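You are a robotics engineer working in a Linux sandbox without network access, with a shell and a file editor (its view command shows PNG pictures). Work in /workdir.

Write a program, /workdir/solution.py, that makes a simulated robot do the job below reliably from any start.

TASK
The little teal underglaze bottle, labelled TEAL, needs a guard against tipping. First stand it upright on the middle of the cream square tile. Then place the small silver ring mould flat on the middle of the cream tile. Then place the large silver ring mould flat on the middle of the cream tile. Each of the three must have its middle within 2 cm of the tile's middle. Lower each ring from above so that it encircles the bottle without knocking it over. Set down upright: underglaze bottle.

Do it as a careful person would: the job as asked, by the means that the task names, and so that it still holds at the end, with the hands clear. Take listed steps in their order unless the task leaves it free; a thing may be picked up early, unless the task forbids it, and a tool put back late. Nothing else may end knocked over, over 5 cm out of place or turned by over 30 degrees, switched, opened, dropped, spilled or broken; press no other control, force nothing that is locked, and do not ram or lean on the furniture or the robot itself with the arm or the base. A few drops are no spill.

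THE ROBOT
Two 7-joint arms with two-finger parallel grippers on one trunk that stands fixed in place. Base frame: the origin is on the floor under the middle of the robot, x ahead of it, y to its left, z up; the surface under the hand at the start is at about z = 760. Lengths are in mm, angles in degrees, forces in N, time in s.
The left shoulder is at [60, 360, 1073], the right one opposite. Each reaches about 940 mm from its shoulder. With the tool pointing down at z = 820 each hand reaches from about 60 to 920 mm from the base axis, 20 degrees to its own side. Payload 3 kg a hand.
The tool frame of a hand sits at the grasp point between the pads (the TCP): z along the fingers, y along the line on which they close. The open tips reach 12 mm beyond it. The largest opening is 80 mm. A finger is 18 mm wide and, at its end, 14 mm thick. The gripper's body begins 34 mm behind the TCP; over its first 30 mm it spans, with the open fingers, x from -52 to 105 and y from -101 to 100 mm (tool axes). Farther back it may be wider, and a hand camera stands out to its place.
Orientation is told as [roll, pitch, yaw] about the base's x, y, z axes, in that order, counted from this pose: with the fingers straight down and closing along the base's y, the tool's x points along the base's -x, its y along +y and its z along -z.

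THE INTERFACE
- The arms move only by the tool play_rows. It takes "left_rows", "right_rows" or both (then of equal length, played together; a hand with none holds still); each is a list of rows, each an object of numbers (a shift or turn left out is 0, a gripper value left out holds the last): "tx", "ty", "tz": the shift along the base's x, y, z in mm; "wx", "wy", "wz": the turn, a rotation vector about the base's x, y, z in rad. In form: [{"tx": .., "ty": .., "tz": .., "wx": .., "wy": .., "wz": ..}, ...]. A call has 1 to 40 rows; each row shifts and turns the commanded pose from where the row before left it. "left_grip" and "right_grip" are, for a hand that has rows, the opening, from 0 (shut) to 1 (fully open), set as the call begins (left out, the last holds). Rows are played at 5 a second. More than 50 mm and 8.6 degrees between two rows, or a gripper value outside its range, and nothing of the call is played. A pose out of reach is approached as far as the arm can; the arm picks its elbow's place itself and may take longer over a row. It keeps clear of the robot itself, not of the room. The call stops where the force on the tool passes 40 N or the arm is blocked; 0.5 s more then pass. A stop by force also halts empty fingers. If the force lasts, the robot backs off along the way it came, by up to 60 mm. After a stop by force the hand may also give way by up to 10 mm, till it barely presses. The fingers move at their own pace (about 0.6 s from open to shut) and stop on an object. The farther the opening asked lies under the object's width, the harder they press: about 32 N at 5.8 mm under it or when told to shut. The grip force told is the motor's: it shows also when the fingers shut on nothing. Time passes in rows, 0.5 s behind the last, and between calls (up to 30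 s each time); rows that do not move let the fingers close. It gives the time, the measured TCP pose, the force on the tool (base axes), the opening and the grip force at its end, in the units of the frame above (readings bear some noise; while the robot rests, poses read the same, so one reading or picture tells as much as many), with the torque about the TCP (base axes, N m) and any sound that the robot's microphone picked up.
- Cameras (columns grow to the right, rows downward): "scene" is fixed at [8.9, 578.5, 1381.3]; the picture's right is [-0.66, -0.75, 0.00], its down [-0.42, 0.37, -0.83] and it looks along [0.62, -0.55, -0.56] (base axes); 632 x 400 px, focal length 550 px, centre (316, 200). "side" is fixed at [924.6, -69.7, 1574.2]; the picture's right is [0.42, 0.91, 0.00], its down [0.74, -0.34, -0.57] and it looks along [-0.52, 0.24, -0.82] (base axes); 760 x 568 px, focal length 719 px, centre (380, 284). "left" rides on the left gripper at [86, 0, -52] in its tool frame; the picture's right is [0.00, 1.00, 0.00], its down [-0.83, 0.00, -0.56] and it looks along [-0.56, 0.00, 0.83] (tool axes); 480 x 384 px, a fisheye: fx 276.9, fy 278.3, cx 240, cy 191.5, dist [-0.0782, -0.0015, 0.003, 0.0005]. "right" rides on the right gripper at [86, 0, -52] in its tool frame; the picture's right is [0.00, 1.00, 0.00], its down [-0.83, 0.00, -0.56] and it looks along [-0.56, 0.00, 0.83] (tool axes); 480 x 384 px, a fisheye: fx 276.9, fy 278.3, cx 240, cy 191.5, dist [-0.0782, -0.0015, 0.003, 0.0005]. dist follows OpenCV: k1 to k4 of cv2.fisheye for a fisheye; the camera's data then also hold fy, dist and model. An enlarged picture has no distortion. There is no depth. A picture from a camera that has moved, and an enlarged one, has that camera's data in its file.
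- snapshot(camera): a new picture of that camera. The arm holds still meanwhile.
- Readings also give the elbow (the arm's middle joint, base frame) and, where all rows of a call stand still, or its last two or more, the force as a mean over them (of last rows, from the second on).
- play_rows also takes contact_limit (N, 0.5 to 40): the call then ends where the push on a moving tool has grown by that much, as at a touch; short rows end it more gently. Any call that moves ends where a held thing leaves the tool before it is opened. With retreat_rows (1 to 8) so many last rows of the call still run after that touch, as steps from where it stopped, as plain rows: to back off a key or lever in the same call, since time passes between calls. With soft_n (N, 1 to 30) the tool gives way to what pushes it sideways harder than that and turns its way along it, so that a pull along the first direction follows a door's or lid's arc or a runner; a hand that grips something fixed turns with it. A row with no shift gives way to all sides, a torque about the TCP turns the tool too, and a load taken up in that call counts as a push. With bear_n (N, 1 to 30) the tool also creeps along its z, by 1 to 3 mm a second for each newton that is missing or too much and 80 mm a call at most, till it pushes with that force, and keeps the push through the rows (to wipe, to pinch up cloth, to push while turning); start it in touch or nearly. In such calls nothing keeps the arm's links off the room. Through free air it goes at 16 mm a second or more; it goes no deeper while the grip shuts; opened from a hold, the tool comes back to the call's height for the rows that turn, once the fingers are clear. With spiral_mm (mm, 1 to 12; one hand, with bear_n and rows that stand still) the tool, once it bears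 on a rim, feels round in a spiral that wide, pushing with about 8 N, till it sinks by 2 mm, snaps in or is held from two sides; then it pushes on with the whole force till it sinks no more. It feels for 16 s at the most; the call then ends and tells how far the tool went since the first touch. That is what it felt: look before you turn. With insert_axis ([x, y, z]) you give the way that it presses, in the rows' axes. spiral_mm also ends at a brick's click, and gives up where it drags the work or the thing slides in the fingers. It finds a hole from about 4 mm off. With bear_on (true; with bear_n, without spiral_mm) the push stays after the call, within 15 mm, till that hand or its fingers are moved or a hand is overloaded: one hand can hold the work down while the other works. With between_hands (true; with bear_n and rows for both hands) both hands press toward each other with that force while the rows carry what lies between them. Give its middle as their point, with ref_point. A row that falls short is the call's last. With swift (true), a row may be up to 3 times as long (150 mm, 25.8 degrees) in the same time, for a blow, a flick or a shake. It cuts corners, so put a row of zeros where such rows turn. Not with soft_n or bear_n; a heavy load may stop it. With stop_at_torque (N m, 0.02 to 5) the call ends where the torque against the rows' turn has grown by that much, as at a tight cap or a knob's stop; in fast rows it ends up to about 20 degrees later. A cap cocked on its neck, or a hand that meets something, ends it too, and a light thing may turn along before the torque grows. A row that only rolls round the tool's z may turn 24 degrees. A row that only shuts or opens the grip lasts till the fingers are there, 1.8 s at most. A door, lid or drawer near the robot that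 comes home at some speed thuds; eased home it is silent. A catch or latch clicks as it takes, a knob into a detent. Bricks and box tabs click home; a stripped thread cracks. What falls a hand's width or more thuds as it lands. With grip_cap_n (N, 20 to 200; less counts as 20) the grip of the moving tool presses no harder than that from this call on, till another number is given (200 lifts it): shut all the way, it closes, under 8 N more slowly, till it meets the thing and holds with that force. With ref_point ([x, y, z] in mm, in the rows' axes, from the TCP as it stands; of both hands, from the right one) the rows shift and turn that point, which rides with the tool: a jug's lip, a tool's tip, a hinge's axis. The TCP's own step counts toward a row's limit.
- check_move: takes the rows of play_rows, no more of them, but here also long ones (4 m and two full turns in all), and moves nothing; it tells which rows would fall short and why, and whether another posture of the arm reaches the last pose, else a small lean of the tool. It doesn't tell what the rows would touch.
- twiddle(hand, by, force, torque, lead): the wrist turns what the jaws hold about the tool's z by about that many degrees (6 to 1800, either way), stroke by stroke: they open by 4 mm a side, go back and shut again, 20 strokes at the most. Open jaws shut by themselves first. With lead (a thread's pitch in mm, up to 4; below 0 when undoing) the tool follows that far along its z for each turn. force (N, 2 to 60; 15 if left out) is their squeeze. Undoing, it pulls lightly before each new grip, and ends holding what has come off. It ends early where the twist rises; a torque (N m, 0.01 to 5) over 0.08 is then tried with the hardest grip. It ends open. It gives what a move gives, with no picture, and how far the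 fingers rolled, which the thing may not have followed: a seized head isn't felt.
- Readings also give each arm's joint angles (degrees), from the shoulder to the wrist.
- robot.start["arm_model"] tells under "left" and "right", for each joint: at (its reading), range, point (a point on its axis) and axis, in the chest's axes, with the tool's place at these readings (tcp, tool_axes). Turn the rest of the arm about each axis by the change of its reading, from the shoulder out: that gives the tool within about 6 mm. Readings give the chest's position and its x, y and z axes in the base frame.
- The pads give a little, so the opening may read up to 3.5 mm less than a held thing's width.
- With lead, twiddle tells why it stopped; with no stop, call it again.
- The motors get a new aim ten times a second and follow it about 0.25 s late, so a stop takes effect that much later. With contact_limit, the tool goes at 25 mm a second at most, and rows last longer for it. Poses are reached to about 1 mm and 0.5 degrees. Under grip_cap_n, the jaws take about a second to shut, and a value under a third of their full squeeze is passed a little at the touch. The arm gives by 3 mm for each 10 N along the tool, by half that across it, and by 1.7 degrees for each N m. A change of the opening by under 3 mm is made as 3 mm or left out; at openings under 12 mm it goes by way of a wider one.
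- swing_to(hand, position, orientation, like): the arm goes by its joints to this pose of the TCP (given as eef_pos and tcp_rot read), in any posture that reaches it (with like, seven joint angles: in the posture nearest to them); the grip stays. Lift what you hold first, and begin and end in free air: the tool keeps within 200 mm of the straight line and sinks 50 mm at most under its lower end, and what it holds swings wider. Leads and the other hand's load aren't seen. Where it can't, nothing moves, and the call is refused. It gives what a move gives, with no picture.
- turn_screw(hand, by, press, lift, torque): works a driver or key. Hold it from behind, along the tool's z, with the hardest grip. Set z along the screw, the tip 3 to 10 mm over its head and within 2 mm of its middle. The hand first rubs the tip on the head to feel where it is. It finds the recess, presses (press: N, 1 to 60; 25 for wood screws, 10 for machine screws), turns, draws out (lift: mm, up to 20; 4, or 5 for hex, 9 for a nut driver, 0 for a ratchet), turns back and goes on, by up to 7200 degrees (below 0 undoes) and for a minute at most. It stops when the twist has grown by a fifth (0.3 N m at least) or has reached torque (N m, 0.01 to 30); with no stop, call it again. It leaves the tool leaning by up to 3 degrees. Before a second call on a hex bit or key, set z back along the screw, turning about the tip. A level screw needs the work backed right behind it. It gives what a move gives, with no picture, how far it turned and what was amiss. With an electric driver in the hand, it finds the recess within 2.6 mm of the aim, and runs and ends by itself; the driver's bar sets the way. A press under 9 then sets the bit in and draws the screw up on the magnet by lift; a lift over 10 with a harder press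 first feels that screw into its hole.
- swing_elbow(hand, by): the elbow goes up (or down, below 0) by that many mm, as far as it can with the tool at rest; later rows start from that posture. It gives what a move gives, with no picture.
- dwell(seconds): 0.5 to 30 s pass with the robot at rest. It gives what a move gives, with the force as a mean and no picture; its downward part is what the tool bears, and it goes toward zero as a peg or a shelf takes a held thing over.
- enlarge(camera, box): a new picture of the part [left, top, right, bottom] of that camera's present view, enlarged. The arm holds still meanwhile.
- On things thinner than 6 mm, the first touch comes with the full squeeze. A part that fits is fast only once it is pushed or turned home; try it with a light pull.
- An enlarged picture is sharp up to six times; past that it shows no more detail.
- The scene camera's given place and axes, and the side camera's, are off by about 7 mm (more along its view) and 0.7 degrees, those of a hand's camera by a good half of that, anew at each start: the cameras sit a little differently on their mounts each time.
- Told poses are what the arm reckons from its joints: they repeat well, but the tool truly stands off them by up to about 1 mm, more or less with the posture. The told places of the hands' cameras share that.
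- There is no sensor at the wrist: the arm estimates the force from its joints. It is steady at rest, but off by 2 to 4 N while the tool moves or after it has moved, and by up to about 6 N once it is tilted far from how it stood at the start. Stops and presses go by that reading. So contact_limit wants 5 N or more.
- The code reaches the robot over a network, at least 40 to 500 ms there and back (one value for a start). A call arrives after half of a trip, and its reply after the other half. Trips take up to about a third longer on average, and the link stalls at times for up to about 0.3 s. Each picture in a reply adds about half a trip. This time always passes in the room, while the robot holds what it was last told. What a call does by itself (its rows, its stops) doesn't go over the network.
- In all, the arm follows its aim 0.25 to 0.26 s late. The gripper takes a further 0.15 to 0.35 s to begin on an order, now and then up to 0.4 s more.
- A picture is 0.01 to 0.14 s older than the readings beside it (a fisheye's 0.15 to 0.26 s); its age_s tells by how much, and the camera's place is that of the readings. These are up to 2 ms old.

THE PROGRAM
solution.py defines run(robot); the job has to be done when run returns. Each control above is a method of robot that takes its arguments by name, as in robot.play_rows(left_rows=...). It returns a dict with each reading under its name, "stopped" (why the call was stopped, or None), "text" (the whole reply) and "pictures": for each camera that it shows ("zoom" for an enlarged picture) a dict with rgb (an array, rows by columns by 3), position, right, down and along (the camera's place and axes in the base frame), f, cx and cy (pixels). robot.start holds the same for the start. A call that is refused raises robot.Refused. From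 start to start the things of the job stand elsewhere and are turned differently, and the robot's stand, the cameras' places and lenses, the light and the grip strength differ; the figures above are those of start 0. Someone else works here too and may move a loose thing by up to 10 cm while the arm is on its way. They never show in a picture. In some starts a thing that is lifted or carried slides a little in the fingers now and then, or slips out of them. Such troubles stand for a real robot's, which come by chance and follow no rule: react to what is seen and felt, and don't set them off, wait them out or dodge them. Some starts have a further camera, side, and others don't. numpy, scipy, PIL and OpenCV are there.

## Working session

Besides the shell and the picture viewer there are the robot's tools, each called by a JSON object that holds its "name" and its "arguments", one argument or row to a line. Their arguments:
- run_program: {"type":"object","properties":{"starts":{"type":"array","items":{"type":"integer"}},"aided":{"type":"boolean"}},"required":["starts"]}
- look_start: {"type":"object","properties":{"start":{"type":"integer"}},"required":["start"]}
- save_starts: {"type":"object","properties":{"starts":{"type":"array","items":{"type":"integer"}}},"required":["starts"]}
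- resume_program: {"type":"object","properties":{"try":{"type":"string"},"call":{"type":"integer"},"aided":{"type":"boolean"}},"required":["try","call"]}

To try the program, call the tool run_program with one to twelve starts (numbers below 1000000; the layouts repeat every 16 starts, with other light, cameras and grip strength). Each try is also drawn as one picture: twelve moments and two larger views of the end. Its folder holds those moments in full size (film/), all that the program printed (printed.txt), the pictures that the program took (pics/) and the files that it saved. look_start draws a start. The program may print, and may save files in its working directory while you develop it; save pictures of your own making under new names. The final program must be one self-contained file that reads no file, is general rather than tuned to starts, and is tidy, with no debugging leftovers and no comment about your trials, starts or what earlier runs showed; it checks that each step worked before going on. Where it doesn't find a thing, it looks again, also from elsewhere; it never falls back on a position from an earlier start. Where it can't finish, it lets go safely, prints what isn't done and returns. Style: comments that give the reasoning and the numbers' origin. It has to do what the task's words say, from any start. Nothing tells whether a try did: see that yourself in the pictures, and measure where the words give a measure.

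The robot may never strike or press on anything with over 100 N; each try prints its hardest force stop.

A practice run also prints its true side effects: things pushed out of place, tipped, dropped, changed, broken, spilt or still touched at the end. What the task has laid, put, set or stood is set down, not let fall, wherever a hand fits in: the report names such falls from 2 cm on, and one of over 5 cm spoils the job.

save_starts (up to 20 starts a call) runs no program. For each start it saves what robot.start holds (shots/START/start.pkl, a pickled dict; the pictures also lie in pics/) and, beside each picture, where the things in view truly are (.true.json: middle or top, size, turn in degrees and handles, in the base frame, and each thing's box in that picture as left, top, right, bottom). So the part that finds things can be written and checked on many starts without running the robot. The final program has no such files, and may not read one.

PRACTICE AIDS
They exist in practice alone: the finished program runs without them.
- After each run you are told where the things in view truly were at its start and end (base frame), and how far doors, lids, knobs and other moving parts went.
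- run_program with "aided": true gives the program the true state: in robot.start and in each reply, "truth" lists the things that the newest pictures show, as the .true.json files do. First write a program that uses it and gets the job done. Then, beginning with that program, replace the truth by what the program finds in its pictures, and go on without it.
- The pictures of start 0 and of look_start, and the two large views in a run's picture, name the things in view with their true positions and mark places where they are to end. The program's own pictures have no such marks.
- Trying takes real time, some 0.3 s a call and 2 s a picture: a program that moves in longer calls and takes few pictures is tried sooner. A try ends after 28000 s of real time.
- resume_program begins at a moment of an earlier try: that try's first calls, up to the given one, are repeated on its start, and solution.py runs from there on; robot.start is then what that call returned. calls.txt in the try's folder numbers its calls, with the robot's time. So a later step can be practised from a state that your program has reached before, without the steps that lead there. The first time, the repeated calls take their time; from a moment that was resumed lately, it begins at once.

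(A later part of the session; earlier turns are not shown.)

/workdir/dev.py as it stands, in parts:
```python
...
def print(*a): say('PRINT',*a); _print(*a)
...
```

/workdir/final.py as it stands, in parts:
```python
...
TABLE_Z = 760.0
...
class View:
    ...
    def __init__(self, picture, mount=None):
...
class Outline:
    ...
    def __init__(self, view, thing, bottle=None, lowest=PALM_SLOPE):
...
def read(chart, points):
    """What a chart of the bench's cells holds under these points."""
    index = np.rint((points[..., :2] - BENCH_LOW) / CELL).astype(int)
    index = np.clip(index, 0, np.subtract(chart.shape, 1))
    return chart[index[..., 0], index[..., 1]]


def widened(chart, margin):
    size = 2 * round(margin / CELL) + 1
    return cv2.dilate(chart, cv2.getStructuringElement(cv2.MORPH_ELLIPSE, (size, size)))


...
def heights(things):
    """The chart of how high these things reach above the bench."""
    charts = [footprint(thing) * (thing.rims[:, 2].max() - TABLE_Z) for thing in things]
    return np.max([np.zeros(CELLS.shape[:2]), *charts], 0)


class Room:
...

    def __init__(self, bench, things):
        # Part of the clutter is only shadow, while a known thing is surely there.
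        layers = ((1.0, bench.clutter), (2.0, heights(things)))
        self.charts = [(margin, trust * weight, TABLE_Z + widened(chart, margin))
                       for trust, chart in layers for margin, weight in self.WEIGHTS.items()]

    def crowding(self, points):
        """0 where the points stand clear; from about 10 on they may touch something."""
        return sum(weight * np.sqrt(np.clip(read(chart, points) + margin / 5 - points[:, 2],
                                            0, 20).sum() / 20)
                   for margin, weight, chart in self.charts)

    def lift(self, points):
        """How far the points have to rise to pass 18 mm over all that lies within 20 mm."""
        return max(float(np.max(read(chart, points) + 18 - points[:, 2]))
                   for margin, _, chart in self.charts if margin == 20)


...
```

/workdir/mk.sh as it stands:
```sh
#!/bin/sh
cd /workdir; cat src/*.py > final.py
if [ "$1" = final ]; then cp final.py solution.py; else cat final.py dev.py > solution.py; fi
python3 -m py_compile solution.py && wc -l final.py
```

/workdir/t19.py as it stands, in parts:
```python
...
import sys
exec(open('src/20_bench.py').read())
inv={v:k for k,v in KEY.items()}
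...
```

```bash
cd /workdir && cat src/10_vision.py
```

```text
def unit(v):
    return v / np.linalg.norm(v, axis=-1, keepdims=True)


def flat(angle):
    """The level unit vector, or vectors, at this bearing."""
    a = np.radians(angle)
    return np.stack([np.cos(a), np.sin(a), 0 * a], -1)


def bearing(v):
    return float(np.degrees(np.arctan2(v[1], v[0])))


def apart(a, b):
    """Level distance between two points."""
    return float(np.hypot(a[0] - b[0], a[1] - b[1]))


@dataclass
class Thing:
    """A thing's pose: the middle of its foot, and its axes (the third points to its top).

    `edge` and `colour` tell how well the pose matched a picture, 1 at best.
    """

    kind: str
    foot: np.ndarray
    axes: np.ndarray
    edge: float = 0.0
    colour: float = 0.0

    @property
    def score(self):
        return self.edge + 0.3 * self.colour

    def own(self, points):
        """These points in the thing's own frame."""
        return (points - self.foot) @ self.axes

    def at(self, height):
        return self.foot + height * self.axes[:, 2]

    @property
    def middle(self):
        return self.at(HEIGHT[self.kind] / 2)

    @property
    def rims(self):
        """Points round its foot and round its top."""
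        own = [RADIUS[self.kind] * flat(np.arange(0, 360, 15.0)) + height * UP
               for height in (0, HEIGHT[self.kind])]
        return self.foot + np.vstack(own) @ self.axes.T

    @property
    def lowest(self):
        return float(self.rims[:, 2].min())

    @property
    def tilt(self):
        return float(np.degrees(np.arccos(np.clip(self.axes[2, 2], -1, 1))))

    @property
    def fallen(self):
        return self.tilt > 60

    def moved(self, shift, turn=np.eye(3), pivot=None):
        """The same thing turned by a rotation matrix about a pivot or its middle, and shifted."""
        pivot = self.middle if pivot is None else pivot
        return Thing(self.kind, pivot + shift + turn @ (self.foot - pivot), turn @ self.axes)


def standing(kind, place, z, yaw=0.0):
    return Thing(kind, np.array([place[0], place[1], z], float),
                 np.column_stack([flat(yaw), flat(yaw + 90), UP]))


def lying(kind, place, z, yaw):
    """A thing on its side, with its middle over this place and its top toward the bearing yaw."""
    middle = np.array([place[0], place[1], z + RADIUS[kind]])
    return Thing(kind, middle - HEIGHT[kind] / 2 * flat(yaw),
                 np.column_stack([flat(yaw + 90), UP, flat(yaw)]))


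# -------------------------------------------------------------------- pictures

# How far down a hand camera's picture its own fingers and palm begin, as down over
# along; and how far to each side the gap between the open fingers reaches.
FINGER_SLOPE, PALM_SLOPE, GAP_SLOPE = 0.28, 0.85, 0.3


def ramp(x, low, high):
    return np.clip((x - low) / (high - low), 0, 1)


def sample(image, pixels):
    """The image at these pixels (an array of rows of column, row pairs); 0 outside it."""
    return cv2.remap(image, np.ascontiguousarray(pixels, np.float32), None, cv2.INTER_LINEAR)


def patch_sizes(mask, thinnest):
    """For each element of a mask the size of its patch, once thinner parts are taken away."""
    labels, _ = ndimage.label(ndimage.binary_opening(mask, np.ones((thinnest, thinnest))))
    return (labels > 0) * np.bincount(labels.ravel())[labels]


def edge_field(rgb, blur=1.1):
    """Edges as (cos, sin) of twice their direction, about 1 long on an edge's crest.

    Polished metal is now brighter, now darker than what lies beside it, so only
    an edge's direction counts. Grain has no one direction and averages out.
    """
    smooth = cv2.GaussianBlur(np.log(rgb + 0.15), (0, 0), blur)
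    gx, gy = (cv2.Sobel(smooth, cv2.CV_32F, *d, scale=1 / 8) for d in ((1, 0), (0, 1)))
    xx, yy, xy = (gx * gx).mean(2), (gy * gy).mean(2), (gx * gy).mean(2)
    size = np.sqrt(xx + yy) + 1e-6
    floor = 0.002 + 1.5 * min(np.median(size), 0.005)
    weight = 1 / (size * (cv2.dilate(size, np.ones((3, 3))) + floor))
    return np.dstack([(xx - yy) * weight, 2 * xy * weight]).astype(np.float32)


class View:
    """A picture with its camera. `mount` is a hand camera's measured shift and roll."""

    def __init__(self, picture, mount=None):
        self.picture = picture
        self.axes = np.array([picture[k] for k in ("right", "down", "along")], float)
        self.position = np.array(picture["position"], float)
        if mount is not None:
            shift, roll = mount
            self.position = self.position + shift @ self.axes
            self.axes = roll @ self.axes
        self.focal = np.array([picture["f"], picture.get("fy", picture["f"])])
        self.centre = np.array([picture["cx"], picture["cy"]])
        self.size = np.array(picture["rgb"].shape[1::-1])

    def project(self, points):
        c = (points - self.position) @ self.axes.T
        if self.picture.get("model") == "fisheye":
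            r = np.hypot(c[..., 0], c[..., 1]) + 1e-9
            t = np.arctan2(r, c[..., 2])
            scale = t * np.polyval([*self.picture["dist"][::-1], 1], t * t) / r
        else:
            scale = 1 / np.maximum(c[..., 2], 1.0)
        return self.centre + self.focal * c[..., :2] * scale[..., None]

    def shows(self, points, lowest=PALM_SLOPE):
        """Which points lie in the picture, and less far down it than the slope `lowest`."""
        pixels = self.project(points)
        inside = np.all((pixels > 2) & (pixels < self.size - 3), -1)
        if self.picture.get("model") == "fisheye":  # its corners are black
            inside &= np.linalg.norm(pixels - self.centre, axis=-1) < 0.55 * self.size[0]
        return inside & ((points - self.position) @ (self.axes[1] - lowest * self.axes[2]) < 0)

    def past_hand(self, points):
        """Which points show above or between the open fingers."""
        right, _, along = np.moveaxis((points - self.position) @ self.axes.T, -1, 0)
        between = (abs(right) < GAP_SLOPE * along) & self.shows(points, 0.65)
        return between | self.shows(points, FINGER_SLOPE)

    @cached_property
    def rgb(self):
        """Colours over the white bench's, which takes out exposure and colour cast."""
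        rgb = self.picture["rgb"].astype(np.float32)
        level = rgb.min(2)
        low, high = np.percentile(level, [70, 92])
        return rgb / np.maximum(np.median(rgb[(level >= low) & (level <= high)], 0), 30)

    @cached_property
    def edges(self):
        return edge_field(self.rgb)

    @cached_property
    def soft_edges(self):
        """Blurred edges, less their wider surroundings: a shadow's broad slope then drops out."""
        narrow, wide = (cv2.GaussianBlur(self.edges, (0, 0), blur) for blur in (2.5, 8))
        return 2 * (narrow - wide)

    @cached_property
    def tints(self):
        """For each kind of thing, how well each pixel has its colour, from 0 to 1."""
        r, g, b = cv2.split(cv2.GaussianBlur(self.rgb, (0, 0), 0.8) + 0.02)
        light = (r + g + b) / 3
        # Teal has little red, and blue close to green: that leaves out green and navy.
        teal = (ramp(1 - r / g, 0.15, 0.35) * ramp(b / g, 0.62, 0.72)
                * ramp(b / g, 1.2, 1.08) * ramp(g, 0.1, 0.2))
        # Cream has 5 to 25 % less blue than the bench; wood lacks far more.
        warm = ((r + g) / 2 - b) / light
        cream = ramp(warm, 0.025, 0.06) * ramp(warm, 0.42, 0.32) * ramp(light, 0.45, 0.6)
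        # Steel is grey, and darker than the bench.
        colour = (np.maximum(np.maximum(r, g), b) - np.minimum(np.minimum(r, g), b)) / light
        steel = ramp(light, 0.95, 0.8) * ramp(colour, 0.45, 0.25)
        return {BOTTLE: teal, TILE: cream, SMALL: steel, LARGE: steel}

    @cached_property
    def bare(self):
        """1 on the bare bench: patches that are light, grey, smooth and not tiny."""
        rgb = cv2.GaussianBlur(self.rgb, (0, 0), 1.2) + 0.02
        light = rgb.mean(2)
        slope = np.hypot(*np.gradient(np.log(rgb), axis=(0, 1))).max(2)
        pale = (light > 0.72) & (np.ptp(rgb, axis=2) < 0.1 * light)
        # Pale clay and paper are 4 % or more warmer than the marble.
        plain = pale & (slope < 0.045) & (rgb[..., 0] - rgb[..., 2] < 0.025 * light)
        sizes = patch_sizes(plain, 3)
        # The marble is as warm where it mirrors the room, but no edge parts that from the rest.
        even = ndimage.binary_opening(pale & (slope < 0.015), np.ones((5, 5)))
        main = ndimage.binary_propagation(sizes > 5000, mask=(sizes > 0) | even)
        # A small patch may be a grey thing's top, unless it is as light as the bench.
        return (main | (patch_sizes(plain & (light > 0.9), 3) > 200)).astype(np.float32)

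    @cached_property
    def trust(self):
        """A view's weight. One whose bench is washed out to white hardly shows pale things."""
        return 0.2 if np.percentile(self.picture["rgb"].min(2), 55) > 250 else 1.0


def level_grid(low, high, z, step):
    """Points of a level plane from corner low to corner high, indexed [x, y]."""
    x, y = np.meshgrid(np.arange(low[0], high[0], step), np.arange(low[1], high[1], step),
                       indexing="ij")
    return np.dstack([x, y, np.full_like(x, z, dtype=float)])


# ---------------------------------------------------------- fitting the things

def circle(radius, height, count=48):
    """Points of a circle round a thing's axis, and the tangents there."""
    angles = np.arange(count) * 360 / count
    return radius * flat(angles) + height * UP, flat(angles + 90)


def sides(radius, heights, eye):
    """The two lines along which a cylinder's side ends, seen from the eye."""
    distance = np.hypot(eye[0], eye[1])
    if distance < 1.3 * radius:
        return np.empty((0, 3)), np.empty((0, 3))
    half = np.degrees(np.arccos(radius / distance))
    points = np.array([radius * flat(bearing(eye) + s * half) + h * UP
                       for s in (-1, 1) for h in heights])
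    return points, np.tile(UP, (len(points), 1))


def passes(points, eye, radius, height):
    """Whether the line of sight to each point runs through this disc round the axis."""
    part = (height - points[:, 2]) / (eye[2] - points[:, 2] + 1e-9)
    crossing = points + part[:, None] * (eye - points)
    return (part > 0) & (part < 1) & (np.hypot(crossing[:, 0], crossing[:, 1]) < radius)


def facing(points, eye):
    return np.sum(points[:, :2] * (eye - points)[:, :2], 1) > 0


def kept(edge, keep):
    return edge[0][keep], edge[1][keep]


def ring_looks(kind, eye):
    radius, height = RADIUS[kind], HEIGHT[kind]
    bore = radius - RING_WALL
    near, far = (height, 0.0) if eye[2] > height / 2 else (0.0, height)
    far_in, far_out = circle(bore, far), circle(radius, far)
    edges = [circle(radius, near), circle(bore, near),
             kept(far_in, passes(far_in[0], eye, bore, near)),
             kept(far_out, facing(far_out[0], eye)),
             sides(radius, np.linspace(4, height - 4, 4), eye)]
    inner, outer = circle(bore, height / 2)[0], circle(radius, height / 2)[0]
    wall = np.vstack([inner[passes(inner, eye, bore, near)], outer[facing(outer, eye)]])
    return edges, wall, np.empty((0, 3))


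def bottle_looks(kind, eye):
    radius = RADIUS[kind]

    def in_sight(points):
        return ~passes(points, eye, CAP_RADIUS + 0.5, CAP_RIM)

    rim, cap_foot = circle(CAP_RADIUS, CAP_RIM), circle(CAP_RADIUS, CAP_FOOT)
    shoulder, foot = circle(radius, BAND[1]), circle(radius - 0.5, 1.0)
    body = sides(radius, np.linspace(4, BAND[1], 10), eye)
    from_above = eye[2] - CAP_RIM > 0.5 * np.hypot(eye[0], eye[1])
    edges = [kept(rim, facing(rim[0], eye) | (eye[2] > CAP_RIM)),
             kept(cap_foot, facing(cap_foot[0], eye)),
             kept(foot, facing(foot[0], eye) | (eye[2] < 0)), kept(body, in_sight(body[0])),
             kept(shoulder, from_above & ~facing(shoulder[0], eye) & in_sight(shoulder[0])
                  & ~passes(shoulder[0], eye, CAP_RADIUS, CAP_FOOT + 8)),
             sides(CAP_RADIUS, np.linspace(CAP_FOOT + 3, CAP_RIM - 1, 4), eye)]
    band = np.vstack([circle(radius - 0.5, h, 24)[0] for h in np.linspace(*BAND, 3)])
    cap = circle(CAP_RADIUS, CAP_FOOT + 3, 24)[0]
    beside = sides(radius + 3, np.linspace(4, BAND[1], 6), eye)[0]
    return edges, band[facing(band, eye)], np.vstack([cap[facing(cap, eye)], beside])


def tile_looks(kind, eye):
    half, top = RADIUS[kind], HEIGHT[kind] * UP
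    out = np.repeat(flat(np.arange(4) * 90.0), 16, 0)
    along = np.cross(UP, out)
    rim = half * out + np.tile(np.linspace(-half + 4, half - 4, 16), 4)[:, None] * along + top
    return [(rim, along)], rim - 5 * out, rim + 8 * out


# Each gives, in the thing's own frame and as seen from the eye: its edges, points
# that have its colour, and points that must not have it.
LOOKS = {BOTTLE: bottle_looks, SMALL: ring_looks, LARGE: ring_looks, TILE: tile_looks}
COLOUR_WEIGHT = {BOTTLE: 0.5, TILE: 0.3, SMALL: 0.0, LARGE: 0.0}  # a shadow is as grey as steel
LEAST_SHARE = 0.2  # with less of its outline in sight, a thing can't be told from clutter


class Outline:
    """How a thing should look in a view, and how well nearby poses match the view."""

    def __init__(self, view, thing, bottle=None, lowest=PALM_SLOPE):
        self.view, self.thing = view, thing

        def placed(points):
            points = points @ thing.axes.T + thing.foot
            seen = view.shows(points, lowest)
            if bottle is not None:  # the bottle hides what lies behind it
                eye, behind = (bottle.own(p) for p in (view.position, points))
                for height in np.linspace(8, HEIGHT[BOTTLE], 8):
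                    seen &= ~passes(behind, eye, RADIUS[BOTTLE], height)
            return points[seen], seen

        edges, inside, outside = LOOKS[thing.kind](thing.kind, thing.own(view.position))
        points, tangents = (np.vstack(part) for part in zip(*edges))
        self.points, seen = placed(points)
        self.inside, self.outside = placed(inside)[0], placed(outside)[0]
        self.share = seen.mean()
        ahead = self.points + tangents[seen] @ thing.axes.T
        along = unit(view.project(ahead) - view.project(self.points))
        self.direction = np.column_stack([along[:, 1] ** 2 - along[:, 0] ** 2,
                                          -2 * along[:, 0] * along[:, 1]])

    def match(self, shifts, turns, edges):
        """For each shift and turn: the match of the edges and of the colour, 1 at best."""
        def under(image, points):
            middle = self.thing.middle
            moved = (points - middle) @ turns.transpose(0, 2, 1) + (middle + shifts)[:, None]
            return sample(image, self.view.project(moved))

        tint = self.view.tints[self.thing.kind]
        colour = np.zeros(len(shifts))
        for points, sign in ((self.inside, 1), (self.outside, -1)):
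            if len(points):
                colour += sign * under(tint, points).mean(1)
        return (under(edges, self.points) * self.direction).sum(2).mean(1), colour


def fit(view, thing, shift, turn=(0, 0, 0), **hidden):
    """The pose near `thing` that matches the view best.

    `shift` and `turn` tell how far off the pose may be along and about each base axis.
    Random tries close in on the best: first on blurred edges, which draw from afar.
    """
    random = np.random.default_rng(0)
    spread = np.array([*shift, *turn], float)
    for edges, share in ((view.soft_edges, 1.0), (view.edges, 0.5), (view.edges, 0.25)):
        outline = Outline(view, thing, **hidden)
        if outline.share < LEAST_SHARE:
            return Thing(thing.kind, thing.foot, thing.axes)
        best, root = np.zeros(6), np.diag(spread * share)
        for _ in range(8):
            tries = np.vstack([best, best + random.normal(size=(200, 6)) @ root])
            turns = Rotation.from_rotvec(tries[:, 3:], degrees=True).as_matrix()
            edge, colour = outline.match(tries[:, :3], turns, edges)
            order = np.argsort(-(edge + COLOUR_WEIGHT[thing.kind] * colour))[:24]
            root = np.linalg.qr(np.vstack([0.55 * root, 0.17 * (tries[order] - best)]), mode="r")
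            first = order[0]
            best = tries[first]
        thing = thing.moved(best[:3], turns[first])
    return Thing(thing.kind, thing.foot, thing.axes, float(edge[first]), float(colour[first]))


def turn_slack(thing):
    """How far a thing at rest may be turned from its guess; a round one that stands looks alike."""
    return 0, 0, 5 * (thing.kind == TILE or thing.fallen)


def fit_closely(view, thing, slack, **hidden):
    """Measure a thing at rest in a close view, given its place to within `slack`."""
    turn = turn_slack(thing)
    fits = [fit(view, thing, (slack, slack, 0), turn, **hidden)]
    # A ring's inner edge can lock onto its outer one, so also try every place round about.
    outline = Outline(view, thing, **hidden)
    if outline.share >= LEAST_SHARE:
        reach = np.full(2, 2.5 * slack)
        shifts = level_grid(-reach, reach, 0, 0.5).reshape(-1, 3)
        edge, _ = outline.match(shifts, np.eye(3)[None], view.edges)
        fits.append(fit(view, thing.moved(shifts[np.argmax(edge)]), (0.5, 0.5, 0), turn, **hidden))
    return max(fits, key=lambda found: found.edge)


def likelihood(view, kind, grid, step):
    """How much each point of a level grid looks like the middle of a standing thing.

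    Laid onto the level of the thing's top, a rim is a true circle and the tile a
    true square. There is one layer for each tenth degree of the tile's turn.
    """
    radius, pixels = RADIUS[kind], view.project(grid)
    tint = sample(view.tints[kind], pixels)
    x, y = np.mgrid[-40:41, -40:41] * step
    if kind == BOTTLE:
        return cv2.GaussianBlur(tint, (0, 0), 10 / step)[None]
    if kind == TILE:
        layers = []
        for c, s, _ in flat(np.arange(0, 90, 10)):
            far = np.maximum(abs(c * x + s * y), abs(c * y - s * x))
            inner, outer = abs(far - radius + 6) < 5, abs(far - radius - 8) < 7
            layers.append(cv2.filter2D(tint, -1, inner / inner.sum() - outer / outer.sum()))
        return np.array(layers)
    edges = edge_field(sample(view.rgb, pixels), 0.6)
    rim = np.exp(-0.5 * ((np.hypot(x, y) - radius + RING_WALL / 2) / 1.5) ** 2)
    twice = 2 * np.arctan2(x, y)
    return sum(cv2.filter2D(edges[..., i], -1, rim * part / rim.sum())
               for i, part in enumerate((np.cos(twice), np.sin(twice))))[None]


def support(tile, points):
    """The height of what lies under these points: the tile or the bench."""
    if tile is None:
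        return np.full(points.shape[:-1], TABLE_Z)
    on_tile = np.abs((points - tile.foot) @ tile.axes[:, :2]).max(-1) < RADIUS[TILE]
    return np.where(on_tile, TILE_Z, TABLE_Z)


def guesses(views, kind, low, high, tile=None, count=4, step=2.0):
    """The likeliest poses, over all views, of a thing that stands between these corners."""
    grid = level_grid(np.subtract(low, 60), np.add(high, 60), TABLE_Z, step)
    grid[..., 2] = support(tile, grid)
    tops = grid + (np.mean(BAND) if kind == BOTTLE else HEIGHT[kind]) * UP
    total, weight = 0.0, 0.5
    for view in views:
        shown = view.trust * (view.shows(tops, 0.4) | view.past_hand(tops))
        # The views may disagree by 4 mm or so.
        near = ndimage.maximum_filter(likelihood(view, kind, tops, step), (1, 4, 4))
        total, weight = total + shown * near, weight + shown
    total = total * np.all((grid[..., :2] > low) & (grid[..., :2] < high), -1) / weight
    score = cv2.GaussianBlur(total.max(0), (0, 0), 1.5)
    peaks = np.argwhere((score == ndimage.maximum_filter(score, 15)) & (score > 0.05))
    return [standing(kind, grid[i, j], grid[i, j, 2], 10.0 * np.argmax(total[:, i, j]))
            for i, j in sorted(peaks, key=lambda p: -score[tuple(p)])[:count]]


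def fallen_guesses(views, kind, patches, tile=None):
    """The likeliest poses of a thing that lies on its side on one of these patches of points."""
    found = []
    for points in patches:
        place, options = points.mean(0), []
        for yaw in range(0, 360 if kind == BOTTLE else 180, 10):
            thing = lying(kind, place, support(tile, place), yaw)
            outlines = [Outline(view, thing) for view in views if view.past_hand(thing.middle)]
            matches = [outline.match(points - place, np.eye(3)[None], outline.view.soft_edges)
                       for outline in outlines if outline.share >= LEAST_SHARE]
            if matches:
                edge, colour = np.mean(matches, 0)
                score = edge + COLOUR_WEIGHT[kind] * colour
                options.append((score.max(), yaw, points[np.argmax(score)]))
        found += [lying(kind, point, support(tile, point), yaw)
                  for _, yaw, point in sorted(options, key=lambda option: -option[0])[:4]]
    return found


def locate(views, guessed, bottle=None):
    """Each guessed pose, made to agree with the views and scored by the three best of them."""
    found = []
    for guess in guessed:
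        slack = 8 if guess.kind == BOTTLE else 4
        fits = [(fit(view, guess, (slack, slack, 0), turn_slack(guess), bottle=bottle),
                 view.trust) for view in views if view.past_hand(guess.middle)]
        if fits:
            fits, trust = zip(*sorted(fits, key=lambda pair: -pair[0].score)[:3])
            agreed = [thing.foot for thing in fits if thing.score > 0.6 * fits[0].score]
            foot = np.median(agreed or [guess.foot], 0)
            match = np.average([(thing.edge, thing.colour) for thing in fits], 0, trust)
            found.append(Thing(guess.kind, foot, fits[0].axes, *match))
    return found


# The open pads show as dark blobs: how far apart their middles lie, the place between
# them in the tool's frame, and how tall they look. Fitted on rings of known place.
PAD_SPACING, PAD_MIDDLE, PAD_HEIGHT = 85.4, np.array([4.6, 0.0, -0.6]), 22.6


def camera_mount(view, light, between_pads):
    """A hand camera's shift and roll on its mount, from where it sees the pads; or None."""
    middle = view.axes @ (between_pads - view.position)
    pads = []
    for side in (-1, 1):
        pixel = view.project(between_pads + side * PAD_SPACING / 2 * view.axes[0])
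        corner = np.maximum(pixel - 0.28 * view.focal, 0).astype(int)
        right, bottom = (pixel + 0.28 * view.focal).astype(int)
        window = light[corner[1]:bottom, corner[0]:right]
        dark, bright = np.percentile(window, [5, 65])
        mask = (window < dark + 0.4 * (bright - dark)).astype(np.uint8)
        for operation in (cv2.MORPH_CLOSE, cv2.MORPH_OPEN):
            mask = cv2.morphologyEx(mask, operation, np.ones((5, 5)))
        count, _, stats, middles = cv2.connectedComponentsWithStats(mask)
        if count < 2:
            return None
        pad = 1 + np.argmax(stats[1:, cv2.CC_STAT_AREA])
        pads.append(((middles[pad] + corner - view.centre) / view.focal,
                     stats[pad, cv2.CC_STAT_HEIGHT] / view.focal[1], stats[pad, cv2.CC_STAT_AREA]))
    places, tallness, areas = map(np.array, zip(*pads))
    across = places[1] - places[0]
    depth = PAD_SPACING / np.linalg.norm(across)
    if np.any(abs(tallness * depth - PAD_HEIGHT) > 2) or abs(areas[0] / areas[1] - 1) > 0.15:
        return None  # something dark lay behind a pad
    roll = Rotation.from_euler("z", bearing(across), degrees=True).as_matrix()
    return middle - roll.T @ (np.array([*places.mean(0), 1.0]) * depth), roll
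```

```bash
cd /workdir && python3 - <<'E'
import glob,re,os
n=0
for d in sorted(glob.glob('runs/0*')):
    f=d+'/full.txt'
    if not os.path.exists(f): continue
    L=open(f).read().splitlines(); prev=None; n+=1
    for i,l in enumerate(L):
        m=re.search(r'hold (\w)\[.* in \[(-?\d+),(-?\d+),(-?\d+)\]',l)
        if l.startswith('move') or l.startswith('stand_up'): prev=None
        if m:
            v=list(map(int,m.groups()[1:]))
            if prev and abs(v[2]-prev[2])>6 and 'INJECTED' not in open(f).read():
                print(d[5:],m.group(1),prev,'->',v,'after carry' if 'carry' in L[i-1] else 'at lift', re.search(r'\]t(\d+)',l) and re.search(r'\]t(\d+)',l).group(1))
            prev=v
        if '!! tile' in l: print(d[5:],l[:100],'| prev:',L[i-1][:50])
        if 'not in the hand' in l or 'left the hand' in l or 'leaves' in l:
            if 'INJECTED' not in open(f).read(): print(d[5:],l[:100],'| prev:',L[i-1][:70])
print(n)
E
```

```text
011_start15 s [7, -1, -28] -> [4, 0, -37] at lift 4
011_start15 s [4, 0, -33] -> [-2, -7, -24] at lift 18
011_start15 s [5, 0, -27] -> [3, 10, -13] at lift 18
011_start15 s [3, 10, -13] -> [5, 1, -28] at lift 4
014_start33 s [5, 0, -27] -> [5, 0, -42] at lift None
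014_start33 l [6, 0, -27] -> [7, 0, -45] at lift None
014_start40 s [5, 0, -27] -> [9, 0, -45] at lift None
014_start44 b [5, 0, -45] -> [-16, -5, -59] at lift 16
014_start44 b [-16, -5, -59] -> [-1, -9, -84] at lift 7
015_start44 b [5, 0, -45] -> [-14, -3, -58] at lift 15
018_start67 b [5, 0, -46] -> [5, 0, -65] at lift None
79
```

```bash
cd /workdir && python3 - <<'E'
p='src/20_bench.py'; s=open(p).read()
old=s[s.index("    def __init__(self, bench, things):\n        # Part of the clutter"):s.index("    def crowding")]
new='''    def __init__(self, bench, things):
        known = heights(things)
        # Part of the clutter is only shadow, while a known thing is surely there.
        self.charts = [(margin, trust * weight, TABLE_Z + widened(chart, margin))
                       for trust, chart in ((1.0, bench.clutter), (2.0, known))
                       for margin, weight in self.WEIGHTS.items()]
        # 18 mm will do over the bench and its clutter, whose heights err on the tall side.
        # A known thing gets 32, for a ring can slide 22 mm down the pads and still be held.
        needed = np.maximum(bench.clutter + 18, (known > 0) * (known + 32))
        self.passage = TABLE_Z + widened(needed, 20)

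'''
s=s.replace(old,new)
old=s[s.index("    def lift(self, points):"):]
new='''    def lift(self, points):
        """How far the points have to rise to pass over all that lies within 20 mm."""
        return float(np.max(read(self.passage, points) - points[:, 2]))
'''
s=s.replace(old,new)
open(p,'w').write(s)
E
tail -32 src/20_bench.py; ./mk.sh; diff final.py final_v3.py
```

```text
def heights(things):
    """The chart of how high these things reach above the bench."""
    charts = [footprint(thing) * (thing.rims[:, 2].max() - TABLE_Z) for thing in things]
    return np.max([np.zeros(CELLS.shape[:2]), *charts], 0)


class Room:
    """How much room a hand has among the bench's clutter and some known things."""

    # Side margins, and what it weighs to come that near to something.
    WEIGHTS = {5: 10.0, 10: 3.0, 20: 1.0, 35: 0.4}

    def __init__(self, bench, things):
        known = heights(things)
        # Part of the clutter is only shadow, while a known thing is surely there.
        self.charts = [(margin, trust * weight, TABLE_Z + widened(chart, margin))
                       for trust, chart in ((1.0, bench.clutter), (2.0, known))
                       for margin, weight in self.WEIGHTS.items()]
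        # 18 mm will do over the bench and its clutter, whose heights err on the tall side.
        # A known thing gets 32, for a ring can slide 22 mm down the pads and still be held.
        needed = np.maximum(bench.clutter + 18, (known > 0) * (known + 32))
        self.passage = TABLE_Z + widened(needed, 20)

    def crowding(self, points):
        """0 where the points stand clear; from about 10 on they may touch something."""
        return sum(weight * np.sqrt(np.clip(read(chart, points) + margin / 5 - points[:, 2],
                                            0, 20).sum() / 20)
                   for margin, weight, chart in self.charts)

    def lift(self, points):
        """How far the points have to rise to pass over all that lies within 20 mm."""
        return float(np.max(read(self.passage, points) - points[:, 2]))
1441 final.py
630d629
<         known = heights(things)
631a631
>         layers = ((1.0, bench.clutter), (2.0, heights(things)))
633,638c633
<                        for trust, chart in ((1.0, bench.clutter), (2.0, known))
<                        for margin, weight in self.WEIGHTS.items()]
<         # 18 mm will do over the bench and its clutter, whose heights err on the tall side.
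<         # A known thing gets 32, for a ring can slide 22 mm down the pads and still be held.
<         needed = np.maximum(bench.clutter + 18, (known > 0) * (known + 32))
<         self.passage = TABLE_Z + widened(needed, 20)
---
>                        for trust, chart in layers for margin, weight in self.WEIGHTS.items()]
647,648c642,644
<         """How far the points have to rise to pass over all that lies within 20 mm."""
<         return float(np.max(read(self.passage, points) - points[:, 2]))
---
>         """How far the points have to rise to pass 18 mm over all that lies within 20 mm."""
>         return max(float(np.max(read(chart, points) + 18 - points[:, 2]))
>                    for margin, _, chart in self.charts if margin == 20)
```

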